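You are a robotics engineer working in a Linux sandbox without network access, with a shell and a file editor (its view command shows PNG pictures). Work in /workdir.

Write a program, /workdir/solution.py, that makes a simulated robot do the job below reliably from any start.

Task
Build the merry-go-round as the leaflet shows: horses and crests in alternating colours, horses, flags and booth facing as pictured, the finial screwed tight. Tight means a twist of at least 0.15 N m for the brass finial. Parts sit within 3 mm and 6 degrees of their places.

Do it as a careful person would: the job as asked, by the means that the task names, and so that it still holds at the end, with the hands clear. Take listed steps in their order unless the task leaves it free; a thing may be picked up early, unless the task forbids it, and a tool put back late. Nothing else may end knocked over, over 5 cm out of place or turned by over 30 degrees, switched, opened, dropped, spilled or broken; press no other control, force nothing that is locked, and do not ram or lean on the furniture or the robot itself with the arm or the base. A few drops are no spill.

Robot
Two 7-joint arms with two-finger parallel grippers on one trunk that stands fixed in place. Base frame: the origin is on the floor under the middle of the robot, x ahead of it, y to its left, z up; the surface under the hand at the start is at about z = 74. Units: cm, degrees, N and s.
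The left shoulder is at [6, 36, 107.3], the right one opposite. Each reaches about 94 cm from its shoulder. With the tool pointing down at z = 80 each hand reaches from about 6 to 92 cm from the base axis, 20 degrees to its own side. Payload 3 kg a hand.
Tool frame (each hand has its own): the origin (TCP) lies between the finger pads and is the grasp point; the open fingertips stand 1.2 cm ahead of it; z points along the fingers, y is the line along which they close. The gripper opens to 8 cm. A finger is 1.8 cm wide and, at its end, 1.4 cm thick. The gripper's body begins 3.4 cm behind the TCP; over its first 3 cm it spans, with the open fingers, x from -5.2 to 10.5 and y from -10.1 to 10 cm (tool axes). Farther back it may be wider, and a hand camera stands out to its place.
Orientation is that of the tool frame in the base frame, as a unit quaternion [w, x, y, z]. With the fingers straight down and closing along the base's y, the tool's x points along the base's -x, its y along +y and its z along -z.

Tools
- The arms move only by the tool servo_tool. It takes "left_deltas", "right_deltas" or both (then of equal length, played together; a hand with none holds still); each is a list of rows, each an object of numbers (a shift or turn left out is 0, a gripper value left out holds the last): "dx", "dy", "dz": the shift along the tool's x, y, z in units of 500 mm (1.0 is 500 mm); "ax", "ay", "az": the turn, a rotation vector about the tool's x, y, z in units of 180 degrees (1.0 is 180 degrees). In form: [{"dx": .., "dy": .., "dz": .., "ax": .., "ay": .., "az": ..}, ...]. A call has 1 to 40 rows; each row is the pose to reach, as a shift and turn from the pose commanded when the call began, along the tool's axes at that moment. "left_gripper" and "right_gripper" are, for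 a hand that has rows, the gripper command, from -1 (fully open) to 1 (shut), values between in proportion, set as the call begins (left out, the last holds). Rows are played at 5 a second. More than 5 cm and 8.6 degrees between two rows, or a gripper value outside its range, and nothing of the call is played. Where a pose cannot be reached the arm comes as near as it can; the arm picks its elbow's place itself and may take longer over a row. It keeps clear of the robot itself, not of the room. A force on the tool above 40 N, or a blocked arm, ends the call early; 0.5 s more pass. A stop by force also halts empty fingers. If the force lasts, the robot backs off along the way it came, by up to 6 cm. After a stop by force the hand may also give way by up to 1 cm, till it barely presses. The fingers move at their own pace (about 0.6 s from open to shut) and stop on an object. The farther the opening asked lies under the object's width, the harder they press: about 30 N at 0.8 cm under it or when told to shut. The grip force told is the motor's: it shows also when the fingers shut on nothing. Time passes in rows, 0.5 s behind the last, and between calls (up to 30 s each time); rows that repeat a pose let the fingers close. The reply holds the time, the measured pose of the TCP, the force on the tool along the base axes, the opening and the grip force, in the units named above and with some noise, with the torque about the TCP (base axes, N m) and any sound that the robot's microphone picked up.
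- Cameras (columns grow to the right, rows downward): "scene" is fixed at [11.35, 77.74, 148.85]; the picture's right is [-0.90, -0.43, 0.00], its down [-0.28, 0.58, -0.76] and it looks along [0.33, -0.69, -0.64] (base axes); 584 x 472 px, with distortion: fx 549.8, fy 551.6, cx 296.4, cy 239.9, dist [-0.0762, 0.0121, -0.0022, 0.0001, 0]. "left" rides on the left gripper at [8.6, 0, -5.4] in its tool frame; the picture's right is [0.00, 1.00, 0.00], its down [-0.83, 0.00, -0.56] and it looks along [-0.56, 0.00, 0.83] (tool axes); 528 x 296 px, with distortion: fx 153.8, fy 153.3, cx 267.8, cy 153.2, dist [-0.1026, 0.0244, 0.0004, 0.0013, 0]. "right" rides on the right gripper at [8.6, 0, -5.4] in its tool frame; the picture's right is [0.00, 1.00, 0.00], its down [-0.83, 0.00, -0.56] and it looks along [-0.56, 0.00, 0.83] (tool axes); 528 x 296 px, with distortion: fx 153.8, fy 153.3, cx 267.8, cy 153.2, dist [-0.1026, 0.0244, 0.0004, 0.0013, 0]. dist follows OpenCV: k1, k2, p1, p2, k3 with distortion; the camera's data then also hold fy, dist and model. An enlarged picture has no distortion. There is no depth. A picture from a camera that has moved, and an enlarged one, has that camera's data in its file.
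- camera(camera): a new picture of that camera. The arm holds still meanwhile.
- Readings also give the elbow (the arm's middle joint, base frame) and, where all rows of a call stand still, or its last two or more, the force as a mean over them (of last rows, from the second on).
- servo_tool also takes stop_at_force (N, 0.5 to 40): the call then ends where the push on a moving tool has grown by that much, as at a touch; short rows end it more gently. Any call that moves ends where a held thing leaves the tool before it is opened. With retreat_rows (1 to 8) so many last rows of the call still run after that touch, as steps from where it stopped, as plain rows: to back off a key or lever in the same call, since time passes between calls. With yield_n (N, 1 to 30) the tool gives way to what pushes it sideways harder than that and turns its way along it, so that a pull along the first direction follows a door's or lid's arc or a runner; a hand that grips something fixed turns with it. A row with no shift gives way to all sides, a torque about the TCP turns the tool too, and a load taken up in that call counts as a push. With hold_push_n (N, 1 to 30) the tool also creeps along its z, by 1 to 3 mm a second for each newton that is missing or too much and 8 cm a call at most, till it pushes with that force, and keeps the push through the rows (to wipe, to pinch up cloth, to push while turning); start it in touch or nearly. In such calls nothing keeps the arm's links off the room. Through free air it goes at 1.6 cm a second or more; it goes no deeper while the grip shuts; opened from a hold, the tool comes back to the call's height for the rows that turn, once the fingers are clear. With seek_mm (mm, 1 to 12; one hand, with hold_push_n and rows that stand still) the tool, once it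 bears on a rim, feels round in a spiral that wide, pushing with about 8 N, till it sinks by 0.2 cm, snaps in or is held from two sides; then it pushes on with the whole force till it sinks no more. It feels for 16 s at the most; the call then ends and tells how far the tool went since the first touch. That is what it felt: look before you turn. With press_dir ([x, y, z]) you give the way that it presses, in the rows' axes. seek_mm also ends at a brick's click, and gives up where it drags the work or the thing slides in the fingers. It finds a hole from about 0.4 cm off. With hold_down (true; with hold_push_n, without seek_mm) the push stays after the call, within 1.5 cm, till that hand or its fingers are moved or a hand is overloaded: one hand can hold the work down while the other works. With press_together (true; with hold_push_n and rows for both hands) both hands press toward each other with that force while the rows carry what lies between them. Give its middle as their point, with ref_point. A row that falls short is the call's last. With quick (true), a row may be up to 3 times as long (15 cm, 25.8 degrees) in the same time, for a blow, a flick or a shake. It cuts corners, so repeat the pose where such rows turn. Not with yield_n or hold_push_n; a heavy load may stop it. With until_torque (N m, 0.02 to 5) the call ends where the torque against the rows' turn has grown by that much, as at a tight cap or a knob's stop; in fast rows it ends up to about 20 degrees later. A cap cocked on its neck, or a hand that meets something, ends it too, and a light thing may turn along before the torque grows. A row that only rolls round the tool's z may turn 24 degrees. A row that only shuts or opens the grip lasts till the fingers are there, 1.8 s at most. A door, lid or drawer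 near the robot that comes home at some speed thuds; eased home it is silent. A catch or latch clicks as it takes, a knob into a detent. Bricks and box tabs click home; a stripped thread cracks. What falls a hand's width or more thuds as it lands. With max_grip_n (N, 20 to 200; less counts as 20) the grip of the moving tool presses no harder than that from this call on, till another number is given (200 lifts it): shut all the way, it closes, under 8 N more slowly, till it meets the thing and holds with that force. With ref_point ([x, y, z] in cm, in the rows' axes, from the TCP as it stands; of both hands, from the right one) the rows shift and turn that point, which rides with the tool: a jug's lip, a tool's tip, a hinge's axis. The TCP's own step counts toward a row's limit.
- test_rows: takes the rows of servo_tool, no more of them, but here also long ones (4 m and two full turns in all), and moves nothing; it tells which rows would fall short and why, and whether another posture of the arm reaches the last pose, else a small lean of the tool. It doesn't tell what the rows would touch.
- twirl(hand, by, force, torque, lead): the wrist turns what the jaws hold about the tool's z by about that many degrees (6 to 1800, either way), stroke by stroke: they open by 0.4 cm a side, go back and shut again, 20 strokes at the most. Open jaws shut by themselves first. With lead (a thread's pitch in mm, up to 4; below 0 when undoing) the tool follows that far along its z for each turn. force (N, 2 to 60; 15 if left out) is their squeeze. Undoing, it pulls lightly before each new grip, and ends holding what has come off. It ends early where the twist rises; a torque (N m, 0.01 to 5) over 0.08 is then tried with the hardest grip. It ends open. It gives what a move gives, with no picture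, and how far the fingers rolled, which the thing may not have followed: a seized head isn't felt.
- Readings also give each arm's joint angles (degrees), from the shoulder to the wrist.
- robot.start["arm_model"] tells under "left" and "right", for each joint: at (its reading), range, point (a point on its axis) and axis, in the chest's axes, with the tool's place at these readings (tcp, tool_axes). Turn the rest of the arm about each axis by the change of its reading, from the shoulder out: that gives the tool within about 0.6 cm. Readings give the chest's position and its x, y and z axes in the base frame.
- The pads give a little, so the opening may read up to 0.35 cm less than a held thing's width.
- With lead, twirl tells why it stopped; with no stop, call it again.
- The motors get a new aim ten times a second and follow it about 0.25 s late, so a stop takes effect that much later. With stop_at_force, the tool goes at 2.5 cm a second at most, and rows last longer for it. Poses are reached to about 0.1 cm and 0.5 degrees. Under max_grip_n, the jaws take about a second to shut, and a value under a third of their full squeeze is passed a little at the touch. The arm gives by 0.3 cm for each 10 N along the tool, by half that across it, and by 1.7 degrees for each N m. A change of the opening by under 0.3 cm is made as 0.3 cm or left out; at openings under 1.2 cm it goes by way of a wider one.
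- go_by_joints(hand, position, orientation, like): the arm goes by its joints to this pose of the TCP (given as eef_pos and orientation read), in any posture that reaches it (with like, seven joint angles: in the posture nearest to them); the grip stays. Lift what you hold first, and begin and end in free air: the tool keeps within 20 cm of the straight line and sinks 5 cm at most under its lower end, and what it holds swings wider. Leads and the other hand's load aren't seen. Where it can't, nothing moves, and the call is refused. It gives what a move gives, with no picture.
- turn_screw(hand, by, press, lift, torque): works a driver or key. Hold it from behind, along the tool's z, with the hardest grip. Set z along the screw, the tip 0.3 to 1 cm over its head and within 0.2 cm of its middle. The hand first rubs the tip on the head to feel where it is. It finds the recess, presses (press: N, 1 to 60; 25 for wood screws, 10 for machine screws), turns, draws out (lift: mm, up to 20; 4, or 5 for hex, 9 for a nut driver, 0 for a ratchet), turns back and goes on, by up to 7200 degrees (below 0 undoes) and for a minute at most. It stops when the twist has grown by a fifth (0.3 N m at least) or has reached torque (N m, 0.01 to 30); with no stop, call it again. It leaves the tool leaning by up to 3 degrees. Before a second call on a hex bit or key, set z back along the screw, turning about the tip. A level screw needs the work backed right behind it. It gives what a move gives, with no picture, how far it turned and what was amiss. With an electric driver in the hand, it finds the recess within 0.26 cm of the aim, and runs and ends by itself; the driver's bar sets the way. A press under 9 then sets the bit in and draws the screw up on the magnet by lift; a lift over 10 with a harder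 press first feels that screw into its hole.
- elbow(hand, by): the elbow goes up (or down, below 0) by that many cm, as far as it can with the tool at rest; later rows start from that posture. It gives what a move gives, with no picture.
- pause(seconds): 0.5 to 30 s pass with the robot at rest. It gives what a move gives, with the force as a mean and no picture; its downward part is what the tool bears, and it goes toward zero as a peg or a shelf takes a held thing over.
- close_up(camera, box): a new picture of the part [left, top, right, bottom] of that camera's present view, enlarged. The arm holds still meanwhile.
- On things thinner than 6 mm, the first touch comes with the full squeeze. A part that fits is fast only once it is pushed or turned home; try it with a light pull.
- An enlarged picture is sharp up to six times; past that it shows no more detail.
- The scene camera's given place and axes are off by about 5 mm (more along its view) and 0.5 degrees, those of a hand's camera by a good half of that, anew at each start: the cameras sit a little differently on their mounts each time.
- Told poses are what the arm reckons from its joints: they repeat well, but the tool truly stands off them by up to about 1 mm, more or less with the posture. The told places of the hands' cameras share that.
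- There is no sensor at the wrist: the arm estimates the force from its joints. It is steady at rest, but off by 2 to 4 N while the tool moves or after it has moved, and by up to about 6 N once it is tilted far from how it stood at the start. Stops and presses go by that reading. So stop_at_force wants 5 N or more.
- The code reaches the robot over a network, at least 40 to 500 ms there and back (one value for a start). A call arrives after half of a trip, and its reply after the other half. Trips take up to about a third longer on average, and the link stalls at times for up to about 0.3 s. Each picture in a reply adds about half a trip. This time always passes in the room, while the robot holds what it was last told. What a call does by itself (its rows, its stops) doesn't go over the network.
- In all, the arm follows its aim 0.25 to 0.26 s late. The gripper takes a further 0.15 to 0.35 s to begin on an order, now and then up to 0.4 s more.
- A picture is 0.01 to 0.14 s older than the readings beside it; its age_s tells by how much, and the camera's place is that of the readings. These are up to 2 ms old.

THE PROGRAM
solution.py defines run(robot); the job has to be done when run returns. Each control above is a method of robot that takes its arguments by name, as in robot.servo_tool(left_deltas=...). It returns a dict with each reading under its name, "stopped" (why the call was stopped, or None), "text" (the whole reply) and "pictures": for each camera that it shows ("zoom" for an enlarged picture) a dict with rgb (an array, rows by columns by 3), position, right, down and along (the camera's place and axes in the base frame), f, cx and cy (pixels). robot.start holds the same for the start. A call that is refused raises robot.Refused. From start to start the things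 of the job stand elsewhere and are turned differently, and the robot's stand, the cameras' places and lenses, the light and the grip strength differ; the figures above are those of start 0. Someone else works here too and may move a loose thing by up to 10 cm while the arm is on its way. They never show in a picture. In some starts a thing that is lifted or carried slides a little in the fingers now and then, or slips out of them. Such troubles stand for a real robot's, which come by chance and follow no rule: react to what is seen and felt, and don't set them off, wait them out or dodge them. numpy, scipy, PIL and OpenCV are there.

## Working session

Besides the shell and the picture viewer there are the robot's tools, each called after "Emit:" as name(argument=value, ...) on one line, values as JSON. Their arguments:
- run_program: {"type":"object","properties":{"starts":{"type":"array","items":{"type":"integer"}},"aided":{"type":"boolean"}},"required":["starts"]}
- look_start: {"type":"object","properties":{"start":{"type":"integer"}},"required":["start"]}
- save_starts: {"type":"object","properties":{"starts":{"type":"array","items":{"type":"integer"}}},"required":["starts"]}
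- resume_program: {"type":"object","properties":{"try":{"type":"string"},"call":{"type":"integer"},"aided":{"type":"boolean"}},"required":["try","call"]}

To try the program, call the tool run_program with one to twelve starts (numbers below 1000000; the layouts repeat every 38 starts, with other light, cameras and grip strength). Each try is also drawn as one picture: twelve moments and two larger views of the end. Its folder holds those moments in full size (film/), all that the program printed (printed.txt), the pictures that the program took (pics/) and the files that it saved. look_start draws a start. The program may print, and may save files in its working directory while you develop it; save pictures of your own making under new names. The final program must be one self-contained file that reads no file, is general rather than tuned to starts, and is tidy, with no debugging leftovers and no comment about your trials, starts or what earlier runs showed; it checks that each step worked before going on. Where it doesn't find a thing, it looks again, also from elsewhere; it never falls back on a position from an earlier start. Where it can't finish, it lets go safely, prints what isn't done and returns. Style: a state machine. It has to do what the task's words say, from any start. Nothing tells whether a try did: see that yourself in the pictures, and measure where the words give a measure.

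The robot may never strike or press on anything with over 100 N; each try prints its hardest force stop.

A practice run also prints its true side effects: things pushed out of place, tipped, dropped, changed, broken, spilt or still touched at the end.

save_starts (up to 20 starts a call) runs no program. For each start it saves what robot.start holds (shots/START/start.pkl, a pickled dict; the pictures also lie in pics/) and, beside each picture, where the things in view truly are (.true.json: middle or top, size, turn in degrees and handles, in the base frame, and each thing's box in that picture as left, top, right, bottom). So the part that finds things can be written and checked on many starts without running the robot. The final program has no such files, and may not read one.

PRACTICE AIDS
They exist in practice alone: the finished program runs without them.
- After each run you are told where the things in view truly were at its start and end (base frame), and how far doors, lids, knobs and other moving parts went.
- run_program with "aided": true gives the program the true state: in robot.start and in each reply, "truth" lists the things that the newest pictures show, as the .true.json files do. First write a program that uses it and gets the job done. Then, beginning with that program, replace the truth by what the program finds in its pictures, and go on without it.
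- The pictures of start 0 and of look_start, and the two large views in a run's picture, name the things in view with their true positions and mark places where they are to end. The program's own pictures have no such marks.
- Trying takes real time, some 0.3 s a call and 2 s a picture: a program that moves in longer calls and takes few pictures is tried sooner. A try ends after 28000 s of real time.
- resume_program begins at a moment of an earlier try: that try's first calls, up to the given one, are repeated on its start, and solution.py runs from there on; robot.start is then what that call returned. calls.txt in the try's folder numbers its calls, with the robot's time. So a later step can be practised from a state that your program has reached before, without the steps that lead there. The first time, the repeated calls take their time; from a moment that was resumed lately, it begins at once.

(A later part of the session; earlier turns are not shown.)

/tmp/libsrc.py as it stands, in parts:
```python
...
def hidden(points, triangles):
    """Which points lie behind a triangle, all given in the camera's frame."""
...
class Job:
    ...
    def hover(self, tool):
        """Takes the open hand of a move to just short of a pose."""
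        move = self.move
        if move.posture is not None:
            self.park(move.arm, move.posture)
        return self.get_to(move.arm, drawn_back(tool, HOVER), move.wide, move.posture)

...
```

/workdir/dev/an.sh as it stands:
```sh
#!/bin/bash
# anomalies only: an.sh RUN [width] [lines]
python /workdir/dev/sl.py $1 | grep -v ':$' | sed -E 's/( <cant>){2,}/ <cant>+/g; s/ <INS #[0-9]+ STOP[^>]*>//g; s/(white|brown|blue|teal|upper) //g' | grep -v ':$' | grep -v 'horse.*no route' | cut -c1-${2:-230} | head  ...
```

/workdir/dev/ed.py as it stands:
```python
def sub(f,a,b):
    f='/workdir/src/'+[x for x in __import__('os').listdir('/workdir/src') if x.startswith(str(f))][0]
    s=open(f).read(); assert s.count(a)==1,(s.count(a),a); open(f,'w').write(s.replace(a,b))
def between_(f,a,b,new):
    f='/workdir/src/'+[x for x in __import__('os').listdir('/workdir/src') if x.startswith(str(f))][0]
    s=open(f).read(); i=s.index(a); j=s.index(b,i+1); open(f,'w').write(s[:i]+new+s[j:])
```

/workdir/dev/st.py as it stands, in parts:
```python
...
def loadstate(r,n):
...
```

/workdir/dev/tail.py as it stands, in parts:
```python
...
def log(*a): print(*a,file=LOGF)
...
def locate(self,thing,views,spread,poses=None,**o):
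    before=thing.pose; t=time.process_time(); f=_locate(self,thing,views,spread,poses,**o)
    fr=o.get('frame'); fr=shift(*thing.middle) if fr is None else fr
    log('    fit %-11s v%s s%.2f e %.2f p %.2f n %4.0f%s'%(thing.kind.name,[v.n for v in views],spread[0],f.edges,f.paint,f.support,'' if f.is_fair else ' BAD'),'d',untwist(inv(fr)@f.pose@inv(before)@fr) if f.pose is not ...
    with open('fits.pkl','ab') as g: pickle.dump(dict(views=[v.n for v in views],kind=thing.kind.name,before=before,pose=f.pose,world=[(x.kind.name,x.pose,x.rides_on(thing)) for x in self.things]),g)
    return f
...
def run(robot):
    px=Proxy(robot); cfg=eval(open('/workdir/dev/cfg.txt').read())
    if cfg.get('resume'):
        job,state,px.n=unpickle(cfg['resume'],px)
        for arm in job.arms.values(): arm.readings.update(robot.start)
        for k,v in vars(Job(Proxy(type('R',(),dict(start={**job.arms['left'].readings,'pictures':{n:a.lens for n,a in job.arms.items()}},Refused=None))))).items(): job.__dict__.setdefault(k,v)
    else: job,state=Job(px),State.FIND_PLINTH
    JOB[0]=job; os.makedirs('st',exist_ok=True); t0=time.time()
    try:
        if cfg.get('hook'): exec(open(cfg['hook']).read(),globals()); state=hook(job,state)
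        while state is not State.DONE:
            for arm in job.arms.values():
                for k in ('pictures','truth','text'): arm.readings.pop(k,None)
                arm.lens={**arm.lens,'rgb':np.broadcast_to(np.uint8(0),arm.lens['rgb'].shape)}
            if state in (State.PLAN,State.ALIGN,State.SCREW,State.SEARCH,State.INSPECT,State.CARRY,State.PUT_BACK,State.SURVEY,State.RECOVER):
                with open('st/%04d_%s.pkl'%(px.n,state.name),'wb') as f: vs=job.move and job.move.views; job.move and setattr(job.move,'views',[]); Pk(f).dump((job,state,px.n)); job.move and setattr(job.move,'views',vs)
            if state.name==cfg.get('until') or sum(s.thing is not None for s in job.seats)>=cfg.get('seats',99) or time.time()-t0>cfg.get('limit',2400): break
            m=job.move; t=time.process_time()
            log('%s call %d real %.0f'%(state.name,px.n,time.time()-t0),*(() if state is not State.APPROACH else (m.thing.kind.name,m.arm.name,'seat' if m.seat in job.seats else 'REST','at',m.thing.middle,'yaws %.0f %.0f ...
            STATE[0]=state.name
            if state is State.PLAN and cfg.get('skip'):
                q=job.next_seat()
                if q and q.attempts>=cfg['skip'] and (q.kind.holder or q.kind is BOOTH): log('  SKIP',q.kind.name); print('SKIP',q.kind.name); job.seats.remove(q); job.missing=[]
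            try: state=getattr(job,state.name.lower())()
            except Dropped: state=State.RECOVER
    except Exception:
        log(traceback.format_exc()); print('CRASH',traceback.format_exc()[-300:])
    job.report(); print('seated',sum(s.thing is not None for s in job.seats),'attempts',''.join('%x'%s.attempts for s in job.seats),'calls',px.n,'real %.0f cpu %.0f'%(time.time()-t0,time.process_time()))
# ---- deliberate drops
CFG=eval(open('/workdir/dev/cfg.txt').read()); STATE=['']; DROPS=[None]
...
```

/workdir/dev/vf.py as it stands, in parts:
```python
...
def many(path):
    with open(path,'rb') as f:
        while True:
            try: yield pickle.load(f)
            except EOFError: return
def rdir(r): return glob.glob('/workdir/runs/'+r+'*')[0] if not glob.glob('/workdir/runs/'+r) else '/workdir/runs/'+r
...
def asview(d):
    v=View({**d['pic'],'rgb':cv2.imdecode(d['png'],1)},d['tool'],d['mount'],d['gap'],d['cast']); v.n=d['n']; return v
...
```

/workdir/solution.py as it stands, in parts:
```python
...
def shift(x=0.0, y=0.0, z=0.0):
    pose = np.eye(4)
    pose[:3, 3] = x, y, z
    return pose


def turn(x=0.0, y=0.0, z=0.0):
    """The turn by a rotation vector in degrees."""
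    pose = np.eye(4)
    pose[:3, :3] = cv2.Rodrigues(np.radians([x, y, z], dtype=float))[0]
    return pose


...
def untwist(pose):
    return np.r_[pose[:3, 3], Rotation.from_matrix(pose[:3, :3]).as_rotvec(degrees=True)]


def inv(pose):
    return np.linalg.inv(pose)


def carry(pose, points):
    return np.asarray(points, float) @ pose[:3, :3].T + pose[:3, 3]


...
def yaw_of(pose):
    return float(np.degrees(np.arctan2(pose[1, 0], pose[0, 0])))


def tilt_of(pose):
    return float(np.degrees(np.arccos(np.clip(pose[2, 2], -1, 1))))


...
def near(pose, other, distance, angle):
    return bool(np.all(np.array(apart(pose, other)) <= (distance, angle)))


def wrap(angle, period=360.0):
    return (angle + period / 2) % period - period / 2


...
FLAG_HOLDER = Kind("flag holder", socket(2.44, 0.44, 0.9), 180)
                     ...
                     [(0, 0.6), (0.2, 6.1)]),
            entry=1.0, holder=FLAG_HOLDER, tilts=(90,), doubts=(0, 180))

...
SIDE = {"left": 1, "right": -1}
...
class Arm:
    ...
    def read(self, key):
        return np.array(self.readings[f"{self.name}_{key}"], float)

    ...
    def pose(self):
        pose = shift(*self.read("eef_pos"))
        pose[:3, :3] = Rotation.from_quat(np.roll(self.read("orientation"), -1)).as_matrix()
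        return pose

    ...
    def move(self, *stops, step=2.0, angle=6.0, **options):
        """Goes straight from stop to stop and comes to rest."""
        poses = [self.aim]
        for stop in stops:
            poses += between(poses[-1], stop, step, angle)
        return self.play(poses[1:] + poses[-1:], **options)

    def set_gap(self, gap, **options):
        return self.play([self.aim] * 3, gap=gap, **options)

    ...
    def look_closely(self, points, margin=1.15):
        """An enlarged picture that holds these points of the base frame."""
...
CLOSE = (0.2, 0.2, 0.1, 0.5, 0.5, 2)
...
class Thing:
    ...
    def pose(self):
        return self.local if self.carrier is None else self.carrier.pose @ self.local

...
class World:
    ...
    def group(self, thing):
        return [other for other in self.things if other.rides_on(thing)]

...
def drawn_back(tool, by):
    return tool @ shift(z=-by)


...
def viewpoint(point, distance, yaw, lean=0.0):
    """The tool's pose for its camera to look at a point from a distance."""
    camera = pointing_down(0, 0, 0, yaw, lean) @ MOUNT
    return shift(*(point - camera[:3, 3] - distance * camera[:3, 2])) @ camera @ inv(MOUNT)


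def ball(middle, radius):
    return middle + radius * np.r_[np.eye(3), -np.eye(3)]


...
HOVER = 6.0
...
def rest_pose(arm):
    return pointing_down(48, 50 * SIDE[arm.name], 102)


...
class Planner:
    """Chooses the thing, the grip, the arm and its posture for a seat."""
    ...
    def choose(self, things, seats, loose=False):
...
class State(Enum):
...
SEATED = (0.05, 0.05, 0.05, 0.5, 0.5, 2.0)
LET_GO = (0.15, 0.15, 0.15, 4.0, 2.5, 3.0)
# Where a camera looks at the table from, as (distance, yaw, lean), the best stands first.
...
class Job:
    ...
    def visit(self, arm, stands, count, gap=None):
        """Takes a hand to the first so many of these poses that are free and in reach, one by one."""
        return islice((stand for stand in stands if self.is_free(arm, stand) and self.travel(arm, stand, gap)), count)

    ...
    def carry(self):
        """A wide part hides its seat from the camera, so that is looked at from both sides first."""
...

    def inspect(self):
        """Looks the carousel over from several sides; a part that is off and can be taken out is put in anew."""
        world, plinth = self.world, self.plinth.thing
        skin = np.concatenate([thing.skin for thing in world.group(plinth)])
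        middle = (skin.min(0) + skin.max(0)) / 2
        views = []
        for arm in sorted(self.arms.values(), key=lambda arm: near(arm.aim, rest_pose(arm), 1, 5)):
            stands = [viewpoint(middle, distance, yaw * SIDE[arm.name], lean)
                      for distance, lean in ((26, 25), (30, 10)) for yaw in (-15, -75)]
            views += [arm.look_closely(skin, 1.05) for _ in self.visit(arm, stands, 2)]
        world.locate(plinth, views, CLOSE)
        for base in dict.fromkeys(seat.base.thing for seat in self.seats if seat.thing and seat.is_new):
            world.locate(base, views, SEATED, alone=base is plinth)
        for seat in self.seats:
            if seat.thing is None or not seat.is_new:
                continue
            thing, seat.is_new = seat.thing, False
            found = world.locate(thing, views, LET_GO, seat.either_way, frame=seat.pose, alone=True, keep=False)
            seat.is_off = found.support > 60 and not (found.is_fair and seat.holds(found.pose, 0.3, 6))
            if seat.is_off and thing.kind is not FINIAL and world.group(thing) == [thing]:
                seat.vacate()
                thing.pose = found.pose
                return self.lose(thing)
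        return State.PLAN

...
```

View /workdir/pics/a.png

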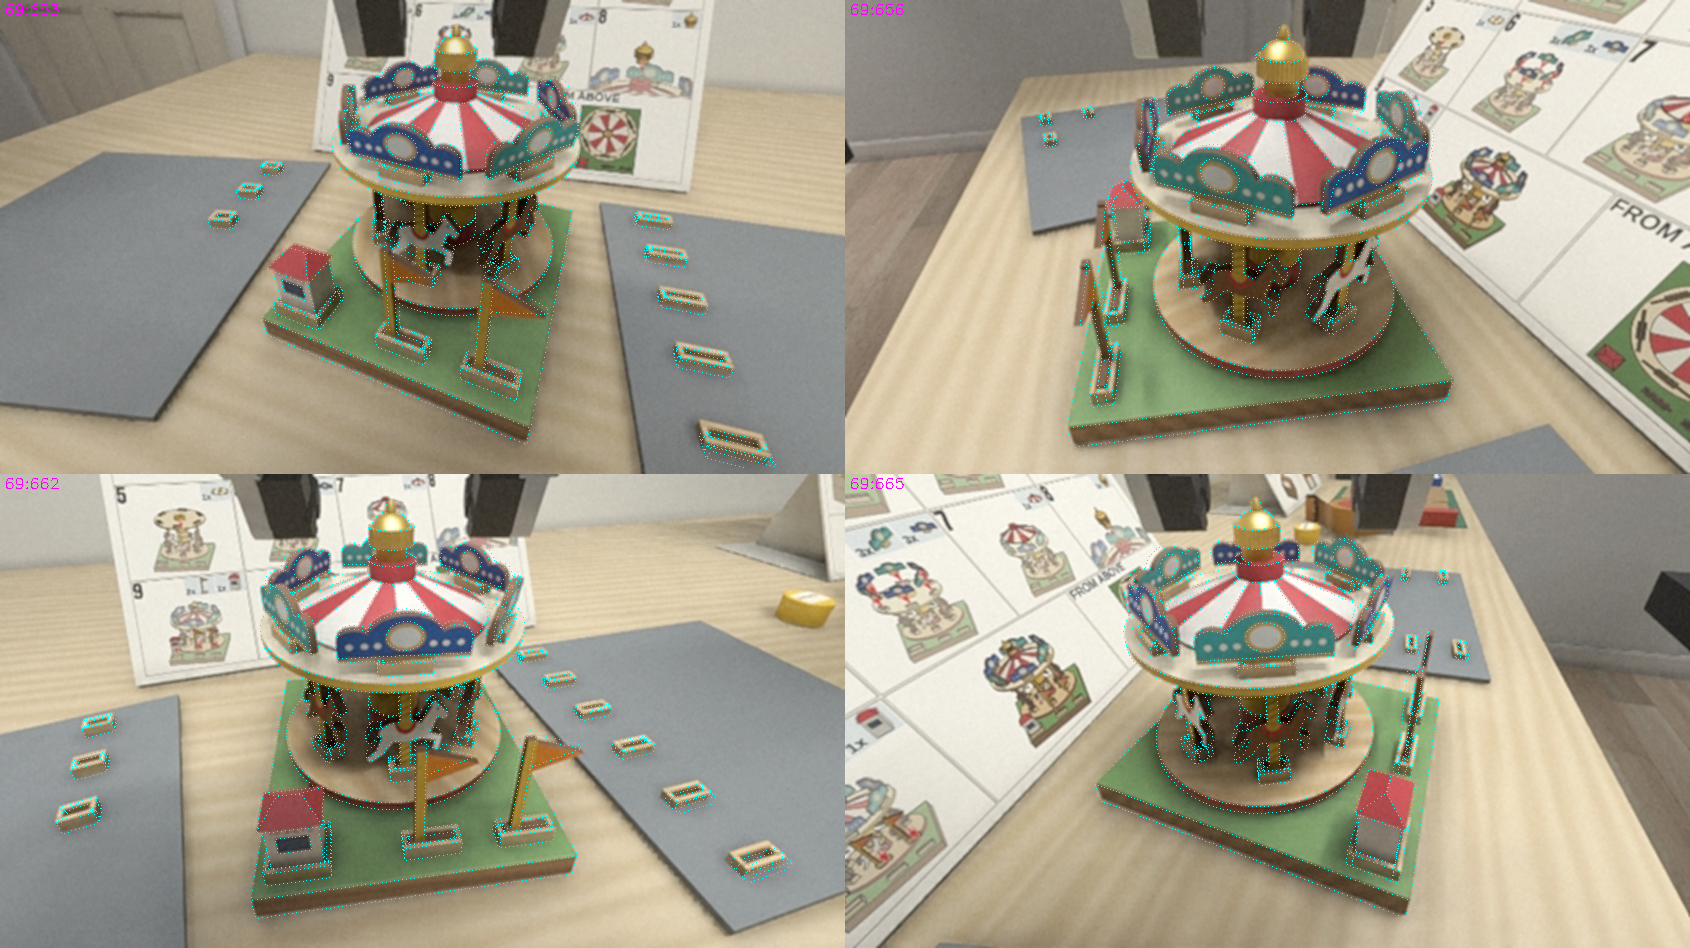

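```bash
cd /workdir/dev; python - <<'E'
from ed import *
between_(60,'''    def inspect(self):''','''        for base in dict.fromkeys''','''    def look_over(self):
        """Pictures of the carousel from above and from round it, by both arms."""
        plinth, views = self.plinth.thing, []
        skin = np.concatenate([thing.skin for thing in self.world.group(plinth)])
        middle, top = (skin.min(0) + skin.max(0)) / 2, np.r_[plinth.pose[:2, 3], skin[:, 2].max() - 5]
        for arm in sorted(self.arms.values(), key=lambda arm: near(arm.aim, rest_pose(arm), 1, 5)):
            side = SIDE[arm.name]
            above = [viewpoint(top, 21, yaw * side, lean) for lean in (-20, 0) for yaw in (50, 90, 0)]
            around = [viewpoint(middle, distance, yaw * side, lean)
                      for distance, lean in ((26, 25), (30, 10)) for yaw in (-15, -75)]
            views += [arm.look_closely(ball(top, 8.5), 1.0) for _ in self.visit(arm, above, 1)]
            views += [arm.look_closely(skin, 1.05) for _ in self.visit(arm, around, 2)]
        return views

    def inspect(self):
        """Measures each new part in its seat; one that is off and can be taken out is put in anew."""
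        world, plinth, views = self.world, self.plinth.thing, self.look_over()
        world.locate(plinth, views, CLOSE)
        for view in views:
            found = world.locate(plinth, [view], CLOSE, keep=False)
            view.tool = plinth.pose @ inv(found.pose) @ view.tool if found.is_fair else view.tool
''')
sub(60,'LET_GO = (0.15, 0.15, 0.15, 4.0, 2.5, 3.0)','LET_GO = (0.15, 0.1, 0.15, 1.5, 2.5, 3.0)')
sub(15,'''entry=1.0, holder=FLAG_HOLDER, tilts=(90,), doubts''','''entry=1.0, holder=FLAG_HOLDER, tilts=(90,), leans=(3.5, -3.5), doubts''')
s=open('tail.py').read()
s=s.replace("for k,v in vars(Job(","for q in job.seats: q.__dict__.setdefault('pinches',0)\n        for k,v in vars(Job(")
s=s.replace("State.SURVEY,State.RECOVER)","State.SURVEY,State.RECOVER,State.STRAIGHTEN)")
s=s.replace("""            STATE[0]=state.name
""","""            STATE[0]=state.name
            if state is State.STRAIGHTEN: log('  PINCH',job.seats.index(m.seat),m.arm.name,'yaw %.0f lean %.0f cost %.1f'%(wrap(yaw_of(m.place)-180),180-tilt_of(m.place),m.cost))
""")
s=s.replace("""'attempts',''.join('%x'%s.attempts for s in job.seats),""","""'attempts',''.join('%x'%s.attempts for s in job.seats),'pinches',''.join('%x'%s.pinches for s in job.seats),""")
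s=s.replace("""time.process_time()))
# ---- del""","""time.process_time()),'MB',__import__('resource').getrusage(0).ru_maxrss//1024)
    if cfg.get('after'): exec(open(cfg['after']).read(),globals()); after(job)
# ---- del""")
s=s.replace("""'d',untwist(inv(fr)@f.pose@inv(before)@fr) if f.pose is not None else None,""","""'d',untwist(inv(fr)@f.pose@inv(before)@fr) if f.pose is not None else None,'lean %.1f'%tilt_of(f.pose) if f.pose is not None and thing.kind.holder else '',""")
open('tail.py','w').write(s)
E
cat > h4.py <<'E'
def after(job):
    arm=job.arms['right']; W=job.world; seat=job.seats[-2]; th=seat.thing
    def tr(tag):
        v=arm.look_closely(th.skin,0.5)
        T=[t for t in job.robot.truth if 'flag' in t['name']]
        v=arm.look_closely(th.skin,1.1)
        f=W.locate(th,[v],LET_GO,seat.stances,frame=seat.pose,tries=4,keep=False)
        print(tag,[(t['centre'],t.get('tilt')) for t in T],carry(seat.pose,th.kind.shape.middle).round(2),untwist(inv(seat.pose)@f.pose)[[1,2,3]].round(2))
    m=Planner(W,job.arms.values(),[],0).choose([th],[(seat,0)]); job.move=m; arm=m.arm; job.hover(m.place); tr('flag')
    for side in (1,-1):
        q=seat.pose@shift(0,-side*1.5,0)@inv(seat.pose)@m.place
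        arm.set_gap(4.0); 
        arm.move(drawn_back(m.place,3),m.place,step=0.5,stop_at_force=8); arm.set_gap(0,max_grip_n=20)
        arm.move(seat.pose@turn(x=side*5)@inv(seat.pose)@m.place,step=0.1,angle=1); arm.set_gap(2.2); arm.move(drawn_back(arm.aim,2),drawn_back(arm.aim,HOVER),step=1.0); tr('lean%d'%side)
E
cd ..; cat src/*.py dev/tail.py > solution.py; echo "{'resume':'/workdir/runs/031_start69/st/0650_PLAN.pkl','after':'/workdir/dev/h4.py'}" > dev/cfg.txt
```

```text
(no output)
```

Emit:
resume_program(try="031_start69", call=650, aided=true)

```text
start 69: the program ran to its end; ended at 1465 s after 124 calls; force stops 0; side effects: none; picture: runs/033_start69/film.png
truly, at the start (base frame, cm): fairground plinth middle [61.0, 0.8, 76.9], turned -97.0 degrees; round platform middle [60.6, 42.0, 75.8], turned 27.0 degrees; carousel horse middle [49.9, 38.0, 78.6], turned -80.0 degrees; carousel horse middle [46.0, 30.3, 78.6], turned -80.0 degrees; carousel horse middle [69.9, 22.2, 78.6], turned -80.0 degrees; carousel horse middle [44.8, 37.2, 78.6], turned -80.0 degrees; carousel horse middle [65.4, 21.5, 78.6], turned -80.0 degrees; carousel horse middle [60.9, 20.7, 78.6], turned -80.0 degrees; centre column middle [49.7, -24.7, 80.3], turned -89.0 degrees; upper deck middle [69.1, -33.2, 75.5], turned 175.0 degrees; painted crest middle [47.5, -16.1, 76.3], turned -89.0 degrees; painted crest middle [52.1, -16.0, 76.3], turned -89.0 degrees; painted crest middle [61.3, -15.9, 76.3], turned -89.0 degrees; painted crest middle [56.7, -15.9, 76.3], turned -89.0 degrees; painted crest middle [65.9, -15.8, 76.3], turned -89.0 degrees; painted crest middle [70.5, -15.7, 76.3], turned -89.0 degrees
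truly, at the end (base frame, cm): fairground plinth middle [61.0, 0.8, 76.9], turned -97.0 degrees; round platform middle [62.7, 0.6, 77.3], turned 23.0 degrees; carousel horse middle [57.3, 1.2, 80.7], turned -97.0 degrees; carousel horse middle [59.5, -3.8, 80.7], turned -37.0 degrees; carousel horse middle [65.9, 4.9, 80.7], turned 143.0 degrees; carousel horse middle [60.5, 5.5, 80.7], turned -157.0 degrees; carousel horse middle [64.8, -4.4, 80.7], turned 23.0 degrees; carousel horse middle [68.1, 0.0, 80.7], turned 83.0 degrees; centre column middle [62.7, 0.6, 84.0], turned -99.0 degrees; upper deck middle [62.7, 0.6, 85.6], turned -159.0 degrees; painted crest middle [56.0, 1.7, 86.9], turned -99.0 degrees; painted crest middle [58.4, -4.6, 86.9], turned 141.0 degrees; painted crest middle [65.1, -5.8, 86.9], turned -160.0 degrees; painted crest middle [69.4, -0.5, 86.9], turned -99.0 degrees; painted crest middle [67.0, 5.8, 86.9], turned 141.0 degrees; painted crest middle [60.3, 7.0, 86.9], turned -160.0 degrees
The merry-go-round is built and its finial is tight.
seated 20 attempts 11111111111111511211 pinches 00000000011111000000 calls 753 real 193 cpu 73 MB 880
flag [] [52.01 -4.55 79.15] [-0.04  0.08  0.83]
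lean1 [] [52.01 -4.55 79.15] [-0.05  0.23  1.1 ]
lean-1 [] [52.01 -4.55 79.15] [-0.05  0.15  0.81]
```

```bash
cd /workdir; grep -E "^[A-Z]+ call|PINCH|crest|STOP|NO ROUTE" runs/033_start69/log.txt | sed -E 's/ +/ /g; s/fit (blue|teal) crest//; s/TRUE err \[[^]]*\] yaw [^ ]+//; s/v\[[^]]*\]//; s/ p [0-9.]+//' | cut -c1-130 | grep -vE "^(RELEASE|PLAN|CHECK)"; grep -E "fit (flag|plinth)" runs/033_start69/log.txt | sed -E 's/ +/ /g' | head -12 | cut -c1-170
```

```text
INSPECT call 650 real 0
   s0.15 e 0.72 n 635 d [ 0.01 0.01 0.14 7.13 0.03 -0.07] lean 7.3  tilt 8 0.7s
   s0.15 e 0.75 n 473 d [-0.1 0.07 0.06 7.45 0.5 -0.57] lean 7.6  tilt 8 0.6s
   s0.15 e 0.72 n 482 d [-0.08 -0.02 0.03 -7.32 -0.21 0.13] lean 7.5  tilt 8 0.6s
   s0.15 e 0.77 n 467 d [-0.03 -0.05 0.01 -7.77 1.22 0.13] lean 8.0  tilt 8 0.7s
   s0.15 e 0.75 n 441 d [-0.01 -0.1 0.03 -8.69 0.04 0.59] lean 8.7  tilt 8 0.7s
   s0.15 e 0.69 n 561 d [-0. -0.01 -0.02 -0.56 0.34 0.31] lean 0.3  tilt 0 0.7s
STRAIGHTEN call 671 real 49
 PINCH 9 left yaw 82 lean 45 cost 3.0
   s0.15 e 0.80 n 129 d [ 0.03 -0.1 -0.11 -7.25 -0.7 0.11] lean 0.7  tilt 0 0.2s
STRAIGHTEN call 681 real 74
 PINCH 10 right yaw -40 lean 45 cost 2.8
   s0.15 e 0.97 n 144 d [ 0.01 -0.05 -0.08 -7.82 -0.41 0.62] lean 0.4  tilt 0 0.2s
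STRAIGHTEN call 693 real 91
 PINCH 11 right yaw 21 lean 45 cost 5.9
   s0.15 e 0.91 n 147 d [ 0.06 -0.01 -0.01 7.22 0.15 -0.29] lean 0.6  tilt 0 0.1s
STRAIGHTEN call 706 real 109
 PINCH 12 left yaw 81 lean 45 cost 4.9
   s0.15 e 0.80 n 129 d [-0.04 0.07 0.06 7.97 -0.01 -0.06] lean 0.2  tilt 0 0.2s
STRAIGHTEN call 718 real 130
 PINCH 13 left yaw -40 lean 46 cost 6.1
   s0.15 e 0.85 n 70 d [-0.01 0.09 0. 8.65 0.84 -0.03] lean 0.3  tilt 0 0.2s
INSPECT call 731 real 148
   s0.15 e 0.77 n 627 d [-0.04 -0.01 -0.03 -0.12 0.39 -0.12] lean 0.8  tilt 0 0.6s
   s0.15 e 0.79 n 521 d [ 0.02 0.01 0.01 0.13 -0.03 0.08] lean 0.4  tilt 0 0.6s
   s0.15 e 0.81 n 460 d [-0. 0.03 0.01 0.64 -0.45 0.41] lean 0.7  tilt 0 0.6s
   s0.15 e 0.81 n 466 d [ 0.01 -0.04 -0.08 -0.71 0.1 0.1 ] lean 0.3  tilt 0 0.6s
   s0.15 e 0.77 n 416 d [-0.04 -0.02 -0.01 -0.4 -0.42 0.02] lean 0.5  tilt 0 0.6s
   s0.15 e 0.79 n 554 d [-0.07 -0. -0.02 -0.25 0.47 -0.34] lean 0.6  tilt 0 0.6s
FINISH call 751 real 185
 fit plinth v[653, 656, 659, 665, 668, 671] s0.20 e 0.53 p 0.63 n 10657 d [-0.11 -0.01 -0.05 0.43 -0.19 -0.62] TRUE err [-0.08 0. -0.07] yaw -0.9 tilt 0 9.8s
 fit plinth v[653] s0.20 e 0.57 p 0.53 n 2030 d [-0.04 0.07 0.08 -0.29 0.37 -1.12] TRUE err [-0.08 0. -0.07] yaw -0.9 tilt 0 1.6s
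 fit plinth v[656] s0.20 e 0.66 p 0.68 n 1551 d [ 0.13 0.04 -0.01 -0.06 -0.35 0.52] TRUE err [-0.08 0. -0.07] yaw -0.9 tilt 0 1.0s
 fit plinth v[659] s0.20 e 0.59 p 0.67 n 1760 d [ 0.1 0.04 0.02 -0.09 -0.46 0.16] TRUE err [-0.08 0. -0.07] yaw -0.9 tilt 0 1.2s
 fit plinth v[665] s0.20 e 0.59 p 0.60 n 1930 d [-0.11 -0.12 0.04 -0.54 0.44 -1. ] TRUE err [-0.08 0. -0.07] yaw -0.9 tilt 0 1.4s
 fit plinth v[668] s0.20 e 0.67 p 0.73 n 1735 d [ 0.16 -0.01 -0.04 -0.15 -0.45 0.43] TRUE err [-0.08 0. -0.07] yaw -0.9 tilt 0 1.2s
 fit plinth v[671] s0.20 e 0.67 p 0.60 n 1624 d [-0. -0.11 -0.04 -0.3 -0.15 0.32] TRUE err [-0.08 0. -0.07] yaw -0.9 tilt 0 1.0s
 fit plinth v[653, 656, 659, 665, 668, 671] s0.05 e 0.72 p 0.85 n 1280 d [ 0.02 -0.01 0.03 -0.02 0.09 0.26] TRUE err [-0.06 -0.01 -0.03] yaw -0.7 tilt 0 0.4s
 fit flag v[653, 656, 659, 665, 668, 671] s0.15 e 0.62 p 0.81 n 362 d [ 0. -0. -0.01 2.46 -0.52 0.67] lean 0.2 0.4s
 fit flag v[653, 656, 659, 665, 668, 671] s0.15 e 0.73 p 0.86 n 348 d [-0.06 -0.14 -0.14 2.25 -0.02 1.34] lean 0.7 0.4s
 fit plinth v[674] s0.20 e 0.66 p 0.69 n 1372 d [ 0.19 -0.03 0.12 -0.09 -0.57 -0.44] TRUE err [-0.1 -0.15 0.09] yaw -1.1 tilt 0 1.5s
 fit plinth v[676] s0.20 e 0.72 p 0.76 n 1304 d [ 0.02 0.02 -0.02 0.14 -0.09 0.26] TRUE err [-0.09 -0.17 0.07] yaw -0.9 tilt 0 1.0s
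```

```bash
cd /workdir; sed -n '45,/^class Fit/p' src/20_fit.py; free -m
```

```text
        levels = [np.concatenate([edges, likeness / likeness.sum(2, keepdims=True)], axis=2)]
        while len(levels) < 6:
            levels.append(cv2.pyrDown(levels[-1]))
        return levels

    def scale(self, point):
        """Pixels for each centimetre at a point."""
        return self.focal[0] / max(norm(carry(inv(self.camera), point)), 1.0)

    def level(self, point, blur):
        return int(np.clip(np.round(np.log2(max(blur * self.scale(point), 1))), 0, 5))

    def feature(self, level, pixels, channels):
        image = self.pyramid[level]
        column, row = np.moveaxis(np.rint(pixels / 2 ** level).astype(int), -1, 0)
        return image[np.clip(row, 0, len(image) - 1), np.clip(column, 0, image.shape[1] - 1), channels]

    def project(self, points):
        in_camera = carry(inv(self.camera), points)
        flat = in_camera[..., :2] / np.maximum(in_camera[..., 2:], 1e-3)
        if self.dist.any():
            k1, k2, p1, p2, _ = self.dist
            x, y = flat[..., 0], flat[..., 1]
            r2 = np.minimum(x * x + y * y, 6.0)
            gain = 1 + k1 * r2 + k2 * r2 * r2
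            flat = np.stack([x * gain + 2 * p1 * x * y + p2 * (r2 + 2 * x * x),
                             y * gain + 2 * p2 * x * y + p1 * (r2 + 2 * y * y)], -1)
        return flat * self.focal + self.centre

    def frames(self, points, margin=3):
        pixels = self.project(points)
        return ((pixels >= margin) & (pixels <= self.size - 1 - margin)).all(-1)

    def shows(self, points, triangles):
        """Which points are in the picture and not behind one of the triangles."""
        shown = self.frames(points)
        if shown.any() and len(triangles):
            to_camera = inv(self.camera)
            shown[shown] = ~hidden(carry(to_camera, points[shown]), carry(to_camera, triangles))
        return shown

    def sample(self, pixels):
        return cv2.remap(self.log, pixels.astype(np.float32), None, cv2.INTER_LINEAR,
                         borderMode=cv2.BORDER_REPLICATE)


def scene_view(picture):
    camera = shift(*picture["position"])
    camera[:3, :3] = Rotation.from_matrix(np.c_[picture["right"], picture["down"], picture["along"]]).as_matrix()
    return View(picture, camera, np.eye(4), None)


def is_low(view):
    """Whether a camera looks so flat over the table that it tells distances badly."""
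    return view.camera[2, 2] > -0.6


def rib_shift(before, after, local):
    """By how much the ribs of the finial, held at a pose in the hand, have turned between two views."""
    angles = np.radians(np.arange(-60, 60, 0.25))
    axis = carry(local, (0, 0, 1.4))
    points = np.array([axis + np.c_[1.27 * np.cos(angles), -1.27 * np.sin(angles), np.full(len(angles), z)]
                       for z in (-0.3, -0.1, 0.1, 0.3)])
    strips = [view.sample(view.project(carry(view.tool, points))).mean((0, 2)) for view in (before, after)]
    first, second = (strip - gaussian_filter1d(strip, 12) for strip in strips)
    return max(range(-8, 25), key=lambda step: first[40:-40] @ np.roll(second, -step)[40:-40]) / 4


def hidden(points, triangles):
    """Which points lie behind a triangle, all given in the camera's frame."""
    flat, corners = points[:, :2] / points[:, 2:], triangles[..., :2] / np.maximum(triangles[..., 2:], 1e-3)
    triangles = triangles[((corners.max(1) >= flat.min(0)) & (corners.min(1) <= flat.max(0))).all(1)]
    planes = np.cross(np.roll(triangles, -1, axis=1), np.roll(triangles, -2, axis=1))
    volume = (triangles[:, 0] * planes[:, 0]).sum(1)
    usable = np.abs(volume) > 1e-6
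    planes = (planes[usable] / volume[usable, None, None]).astype(np.float32)
    nearer = (points - 0.06 * unit(points)).astype(np.float32)
    u, v, w = (nearer @ planes[:, k].T for k in range(3))
    return ((np.minimum(np.minimum(u, v), w) > -1e-6) & (u + v + w > 1)).any(1)


# ---------------------------------------------------------------- fitting shapes to pictures

class Sight:
    """What a view shows of a shape at a pose: spots along its edges, and dabs of its paint."""

    STEP = 0.5

    def __init__(self, shape, pose, view, cover, spacing=4.0):
        self.view, self.pose = view, pose
        ends = carry(pose, shape.ends)
        rays = unit(ends.mean(1) - view.camera[:3, 3])
        facing = (shape.normals @ pose[:3, :3].T * rays[:, None]).sum(2) < 0
        weight = np.where(facing.all(1), shape.crease, facing.any(1))
        length = np.linalg.norm(np.diff(view.project(ends), axis=1)[:, 0], axis=1)
        counts = ((weight > 0) & (length > 0.7)) * np.clip(np.round(length / spacing), 1, 150).astype(int)
        edge = np.repeat(np.arange(len(counts)), counts)
        share = (np.arange(len(edge)) - np.repeat(np.cumsum(counts) - counts, counts) + 0.5) / counts[edge]
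        along = ends[edge, 1] - ends[edge, 0]
        points = np.concatenate([ends[edge, 0] + share[:, None] * along, carry(pose, shape.dabs)])
        shown = view.shows(points, np.concatenate([carry(pose, shape.triangles), cover]))
        on_edge, on_dab = shown[:len(edge)], shown[len(edge):]
        self.spots, self.dabs = points[:len(edge)][on_edge], points[len(edge):][on_dab]
        self.weight = (weight[edge] * np.minimum(length[edge] / counts[edge] / spacing, 1))[on_edge]
        self.paints = shape.paints[on_dab]
        self.pixels = view.project(self.spots)
        self.along = unit(view.project(self.spots + 0.01 * unit(along[on_edge])) - self.pixels)
        self.across = self.along[:, ::-1] * (-1, 1)

    def moves(self, points, poses):
        """How the points' pixels change as the shape takes each of these poses."""
        local = carry(inv(self.pose), points)
        return np.array([self.view.project(carry(pose, local)) for pose in poses]) - self.view.project(points)

    def match(self, nudged, steps, blur):
        """Sums of edge and paint likeness for steps in the parameters that nudge the pose so."""
        view, count = self.view, len(self.spots)
        points = np.concatenate([self.spots, self.dabs])
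        if not len(points):
            return np.zeros((2, len(steps)))
        pixels = view.project(points) + np.tensordot(steps, self.moves(points, nudged) / NUDGE, 1)
        level = view.level(points.mean(0), blur)
        x, y = self.across.T
        edges = (view.feature(level, pixels[:, :count], 0) @ (self.weight * (x * x - y * y))
                 + view.feature(level, pixels[:, :count], 1) @ (self.weight * 2 * x * y))
        paint = view.feature(max(level - 1, 0), pixels[:, count:], 2 + self.paints).sum(1)
        return np.array([edges * max(1, 2 ** level / 2.5), paint])

    def scan(self, reach):
        """Measures how strong an edge runs at each offset across the spots."""
        self.offsets = np.arange(-reach - 3, reach + 3.01, self.STEP)
        across = self.pixels[:, None] + self.offsets[:, None] * self.across[:, None]
        profile = sum(self.view.sample(across + side * self.along[:, None]) for side in (-1.5, 0, 1.5)) / 3
        slope = gaussian_filter1d(profile, 1.0, axis=1, order=1, mode="nearest") / self.STEP
        grey = slope.mean(2, keepdims=True)
        self.strength = np.sqrt(grey[..., 0] ** 2 + 3 * ((slope - grey) ** 2).sum(2))

    def nearest_edges(self, expected, width):
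        """For each spot the offset of a clear edge near the expected one, and its clearness."""
        strength = self.strength
        peak = np.zeros(strength.shape, bool)
        peak[:, 1:-1] = (strength[:, 1:-1] > strength[:, :-2]) & (strength[:, 1:-1] >= strength[:, 2:])
        clear = peak * strength ** 2 / (strength ** 2 + FAINT_EDGE ** 2)
        merit = clear * np.sqrt(strength) / (1 + ((self.offsets - expected[:, None]) / width) ** 2)
        rows, best = np.arange(len(peak)), np.clip(merit.argmax(1), 1, peak.shape[1] - 2)
        low, top, high = (strength[rows, best + k] for k in (-1, 0, 1))
        between = np.clip(0.5 * (low - high) / np.minimum(low - 2 * top + high, -1e-9), -0.5, 0.5)
        return self.offsets[best] + self.STEP * between, clear[rows, best]


NUDGE = 1e-3
RANDOM = np.random.default_rng(0)


@dataclass
class Fit:
               total        used        free      shared  buff/cache   available
Mem:            3984         388        2969          13         868        3595
Swap:              0           0           0
```

```bash
cd /workdir/dev; cat > s4.py <<'E'
from st import *
import resource
job=loadstate('033_start69',650); W=job.world
V=[asview(x) for x in many(rdir('033_start69')+'/views.pkl') if x['n'] in (653,656,659,665,668,671)]
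print(resource.getrusage(0).ru_maxrss//1024); t=time.time(); f=W.locate(job.plinth.thing,V,CLOSE); print(f.edges,time.time()-t,resource.getrusage(0).ru_maxrss//1024)
E
python s4.py; python - <<'E'
from ed import *
sub(20,'''    planes = np.cross(np.roll(triangles, -1''','''    if len(points) > 60 and len(points) * len(triangles) > 3e5:
        behind = np.zeros(len(points), bool)
        for half in np.array_split(flat[:, np.ptp(flat, axis=0).argmax()].argsort(), 2):
            behind[half] = hidden(points[half], triangles)
        return behind
    planes = np.cross(np.roll(triangles, -1''')
sub(60,'''        for view in views:
            found = world.locate(plinth, [view], CLOSE, keep=False)
            view.tool = plinth.pose @ inv(found.pose) @ view.tool if found.is_fair else view.tool
''','')
E
python s4.py; cd ..;  dev/an.sh 031_start73 500 30 | tail -n +10 | cut -c1-420 | head -8; for s in 51 55 56 74 75; do dev/an.sh 031_start$s 330 30 | grep -vE "<CAR no route>$|INSPECT$|column r.*APP column[^[]*\[[^]]*\]\]$"; done
```

```text
89
0.5374589499549476 8.522655248641968 858
89
0.5374589499549476 3.037990093231201 211
#346 horse l REST y-68>-180 l25>65: <GRA #354 STOP stopped in ro>
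#370 horse l y0>-59: [APP horse v374 e0.83 p0.97 d[ 0.24 0.01 -0.01 -0.39 0.79 -0.04]] INSPECT
#405 column r y-11>-0: [APP column v411 e0.86 p0.95 d[ 0. 0.06 0.09 -0.2 0.44 5.08]]
#427 deck r y-1>-1 l5>0: [CAR column v442 e0.58 p0.83] [ALI deck v445 e0.39 p0.70 BAD] [ALI deck v445 e0.77 p0.87 d[ 0. 0.01 0.48 0.04 0.13 -0.13]]
#528 crest r y-84>-29: [LIF crest v540 e0.87 p0.00 d[-0.23 0. 0.17 -0.12 -1.29 -0.1 ]] [CHE crest v550 e0.79 p0.67 d[ 0.19 0.09 0.11 -4.15 0.03 1.35]]
#550 crest r y-84>32: [CHE crest v572 e0.79 p0.90 d[-0.05 -0.02 0.08 7.34 0.21 0.05]]
#575 crest r y32>32 l7>0: [ALI plinth v587 e0.23 p0.19 BAD d[-0.2 0.39 0.05 -0.43 -0.74 -0.16]] [ALI deck v587 e0.25 p0.15 BAD d[ 0. 0.01 -0. 0.1 0.21 -2.76]] PUT_BACK <PUT #591 STOP stopped in ro> <PUT #592 STOP stopped in ro> [CHE crest v595 e0.26 p0.00 BAD d[ 0.34 -1.29 -2.1 6.13 3.26 -15.21]] [CHE crest v598 e0.20 p0.01 BAD d[-2.42 1.57 -1.99 5.13 3.36 2.33]] [CHE crest v598 e0.18 p0.00 BAD] SEARCH [SEA plinth v6
#731 crest l REST y-97>-174 l30>60: <GRA #741 STOP stopped in ro> [GRA crest v743 e0.41 p0.88 BAD]
== 031_start51
 FIND_PLINTH m0.82 m0.85 (booth [ 41.01 -20.82 75.03] yaw 52 tilt 88) (finial [ 50.07 -28.39 75.97] yaw 64 tilt 90)
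#58 plinth l REST y41>-60: [APP plinth v61 e0.18 p0.47 BAD d[ 1.45 -0.94 0.04 -0.69 -0.22 -4.43]] SEARCH [SEA plinth v85 e0.81 p0.99 d[ 6.6 -0.74 -0.05 -0.21 0.12 0.01]]
#385 crest r y90>-30: [CHE crest v404 e0.87 p0.93 d[ 0.16 -0.01 0.05 -6.31 0.48 1.03]]
#498 finial r REST y-30>60 l30>50: [CHE finial v523 e0.90 p0.65 d[ 0.15 0.28 -0.14 -8.81 5.53 -2.68]]
#526 finial r y-1>0: [ALI plinth v540 e0.56 p0.66 d[-0.01 0.1 0.06 0.19 -0.28 2.74]] [REG plinth v551 e0.52 p0.66 d[ 0.04 -0.01 0.01 0.02 -0.06 -3.02]] [REG plinth v559 e0.48 p0.81] [REG plinth v583 e0.49 p0.82] [REG plinth v599 e0.49 p0.77] r0.0/0.08 r0.0/0.01 r4.0/-0.02 r4.0/-0.01
#694 flag r y0>0 l40>40: INSPECT [INS flag v733 e0.81 p0.69 d[ 0.02 0.03 -0.02 2.58 0.05 0.43]] FINISH
== 031_start55
 FIND_PLINTH m0.87 m0.86 (finial [ 55.34 -33.8 75.95] yaw 13 tilt 90)
#385 crest l y-89>31: [APP crest v388 e0.96 p0.01 d[-0.09 0.01 0.05 -0.19 0.29 2.9 ]] [CHE crest v404 e0.91 p0.94 d[-0.04 0.01 0.07 5.4 0.44 -0.01]]
#472 finial r y0>1: [REG plinth v497 e0.72 p0.84 d[ 0.03 -0.03 0.05 -0.03 -0.06 -2.88]] <SCR #532 STOP stopped in ro> r0.0/0.17 r0.0/0.10 r3.8/0.03 <SCR #580 STOP stopped in ro> r4.5/0.04
#617 flag l y4>-0 l40>40: [CHE flag v644 e0.83 p0.99 d[ 0.03 0. 0.01 -2.7 0.07 0.21]]
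#644 flag r y5>0 l40>40: INSPECT [INS flag v687 e0.87 p0.71 d[-0.06 -0.02 -0.04 2.93 0.07 0.9 ]] FINISH
== 031_start56
 FIND_PLINTH m0.78 m0.87 (canopy [51.42 31.56 76.15] yaw 53 tilt 5) (booth [ 65.96 -34.78 75.04] yaw 7 tilt 87) (finial [ 47.58 -17.65 75.2 ] yaw 52 tilt 90)
#364 crest l y-90>-28: [ALI plinth v378 e0.68 p0.92 d[ 0.21 0.12 0.02 0.27 -0.66 -0.36]]
#406 canopy l y23>2 l5>0: [CAR column v423 e0.57 p0.91]
#441 finial r REST y143>-60 l25>55: <GRA #451 STOP stopped in ro>
#453 finial l REST y143>-180 l25>55: <GRA #465 STOP stopped in ro>
#489 finial r REST y180>0 l45>35: [CHE finial v513 e0.79 p0.52 d[-0.39 -0.01 -0.22 -0.21 -9.89 -0.54]]
#516 finial r y11>1: [REG plinth v541 e0.71 p0.86 d[ 0.05 0. -0.01 -0.06 -0.07 -3.99]] r0.0/0.17 r0.0/0.12 r0.0/0.04 <SCR #617 STOP stopped in ro> r4.0/0.04 <SCR #628 STOP stopped in ro> r4.0/0.02
#636 booth r REST y-82>90 l27>50: [CHE booth v657 e0.96 p0.70 d[ 0.02 -0.41 -0.19 10.83 -0.15 -2.14]]
#708 flag r y1>-0 l40>40: INSPECT [INS column v747 e0.77 p0.84 d[ 0.09 -0.08 -0.07 -0.15 1.56 -178.97]] [INS crest v747 e0.62 p0.68 d[ 0.02 -0.01 -0.01 5.15 -0.48 -0.23]] FINISH
== 031_start74
 FIND_PLINTH m0.75 m0.87 (booth [ 56.21 -24.81 74.99] yaw -116 tilt 87) (finial [58.04 -8.42 75.03] yaw -115 tilt 130)
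#118 platform l y-16>-0: <CAR no route> [ALI platform v139 e0.33 p0.72 BAD d[ 0.02 0.01 0.16 0.1 -2.63 -0.26]] [ALI platform v139 e0.75 p0.96 d[-0.02 0. 0.55 0.16 -0.05 -0.19]]
#184 horse l y2>121: [APP horse v187 e0.74 p0.67 d[-0.06 0.06 0. -0.69 0.12 -3.13]] [ALI horse v197 e0.60 p0.56] [ALI horse v197 e0.61 p0.56]
#225 horse l y-3>-119: [APP horse v229 e0.75 p0.69 d[-0.28 0.02 0.07 -0.3 0.1 2.33]] [ALI horse v238 e0.60 p0.49]
#379 crest r REST y0>-0 l25>25: <APP no route> <APP no route> <APP no route> <APP no route> [GRA crest v385 e0.59 p0.90] [CHE holder v405 e0.61 p0.00]
#426 crest r REST y90>90: [APP crest v432 e0.71 p0.00 d[-0.33 -0.05 0.07 0.16 1.61 -0.07]] [ALI holder v441 e0.76 p0.00 d[-0.03 0.22 -0.01 -0.05 -0.01 -0.61]]
#511 canopy l y1>-30: [CAR column v528 e0.61 p0.91] [ALI canopy v531 e0.54 p0.85 d[-0.03 -0. 0.11 -0.01 0.38 3.76]]
#559 finial r REST y150>0 l45>35: [CHE finial v578 e0.80 p0.50 d[-0.36 -0.02 -0.34 0.07 -9.61 -1.78]]
#581 finial r y4>0: [REG plinth v606 e0.81 p0.80 d[ 0.01 0. 0.04 0. -0. -3.97]] r0.0/0.19 r0.0/0.14 r0.0/0.04 <SCR #682 STOP stopped in ro> r4.0/0.03 <SCR #693 STOP stopped in ro> r3.8/0.05
#701 booth r REST y154>60 l47>40: [CHE booth v720 e0.82 p0.70 d[-0.45 -0.07 -0.15 0.2 -0.58 8.3 ]] [CHE booth v723 e0.83 p0.65 d[-0.16 -0.22 0.03 -0.25 0.58 4.91]]
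#723 booth r y-106>-3 l30>30: [ALI plinth v741 e0.69 p0.58 d[ 0.15 0.25 0.05 0.26 -0.33 2.06]]
#776 flag r y0>-1 l40>40: INSPECT [INS column v815 e0.86 p0.88 d[-0.05 0.03 0.01 1.41 0.04 3.07]] [INS crest v815 e0.61 p0.91 d[-0.08 0.07 -0.04 -4.14 0.18 0.32]] [INS crest v815 e0.61 p0.73 d[ 0.08 0.01 0. 4.41 1.42 -0.62]] FINISH
== 031_start75
 FIND_PLINTH m0.83 m0.86 (finial [ 48.95 -10.52 75.31] yaw 78 tilt 89)
#78 finial r REST y-12>150 l11>10: [APP finial v84 e0.44 p0.81] SEARCH {finial 1/1} (finial [ 49.02 -10.54 75.35] yaw 67 tilt 90) [SEA finial v112 e0.33 p0.88 BAD d[ 0.01 0.06 -0.17 -0.46 -1.29 10.51]] {finial 1/1} (finial [ 48.86 -10.27 75.09] yaw 120 tilt 143) [SEA finial v118 e0.33 p0.82 BAD] {finial 1/1} (finial [ 48.97 -10.
#256 horse l y1>120: <CAR #267 STOP stopped in ro> RECOVER SEARCH [SEA horse v284 e0.57 p0.62 d[ 0.47 1.67 0.07 -0.04 -0.07 12.18]] {horse 1/1} (horse [74.28 25.98 78.44] yaw -110 tilt 0) {horse 0/0}
#331 horse l y0>-120: <CAR #343 STOP stopped in ro> RECOVER SEARCH [SEA horse v360 e0.38 p0.13 BAD d[-0.83 1.42 -0. -0.01 0.44 3.2 ]] {horse 1/1} (horse [63.3 13.94 74.32] yaw -170 tilt 90) [SEA horse v366 e0.31 p0.55 BAD d[-0.46 0.12 0.28 0.41 -0.39 -6.84]] {horse 0/0}
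#366 horse l y-95>-120 l18>45: <GRA #374 STOP stopped in ro>
#490 crest r y90>-29: [APP crest v493 e0.73 p0.00 d[-0.3 0.04 0.01 -0.05 -0.18 0.23]] [GRA crest v495 e0.78 p0.39 d[ 0.38 -0.01 -0. -0.08 0.12 0.03]]
#509 crest r y89>31: [APP crest v512 e0.87 p0.00 d[-0.27 0.06 0.05 0.07 0.77 1.17]]
#528 crest r y90>91: [APP crest v531 e0.90 p0.02 d[-0.21 -0.02 -0.02 -0.12 0.91 0.74]]
#547 crest r y89>-28: [APP crest v550 e0.87 p0.00 d[-0.29 0.11 0.02 -0.05 0.87 1.36]]
#566 crest r y88>31: [APP crest v569 e0.92 p0.00 d[-0.28 0.29 -0.04 -0.73 0.07 2.49]]
#612 finial r REST y59>60: [APP finial v617 e0.16 p0.00 BAD d[ 0.41 -0.18 -0.01 0.06 0.1 -1.44]] SEARCH {finial 1/1} (finial [ 56.8 -15.87 75.98] yaw 117 tilt 90) {finial 0/0}
#645 finial r REST y-152>-60 l25>55: [CHE finial v671 e0.94 p0.67 d[ 0.14 -0.31 -0.17 8.5 4.41 -1.55]]
#674 finial r y-4>1: [REG plinth v699 e0.77 p0.93 d[ 0.01 -0.03 -0.02 -0.05 -0.03 -3.99]] r0.0/0.15 r0.0/0.05 <SCR #772 STOP stopped in ro> r4.0/0.04 <SCR #783 STOP stopped in ro> r4.2/0.02
#837 flag r y1>-0 l40>40: [APP flag v846 e0.78 p0.99 d[-0.14 -0.24 -0.14 -0.1 0.22 0.12]] [CHE flag v864 e0.87 p0.99 d[ 0. 0.02 0.02 -3.02 -0.15 -0.2 ]]
#864 flag r y1>0 l41>40: [CHE flag v888 e0.86 p1.00 d[-0.01 0.01 -0.02 2.8 -0.02 -0.21]] INSPECT [INS crest v903 e0.64 p0.94 d[ 0.06 -0.04 0.02 3.08 0.03 -0.58]] [INS flag v903 e0.81 p0.66 d[ 0. 0.08 -0.03 2.76 0.13 -0.16]] FINISH
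```

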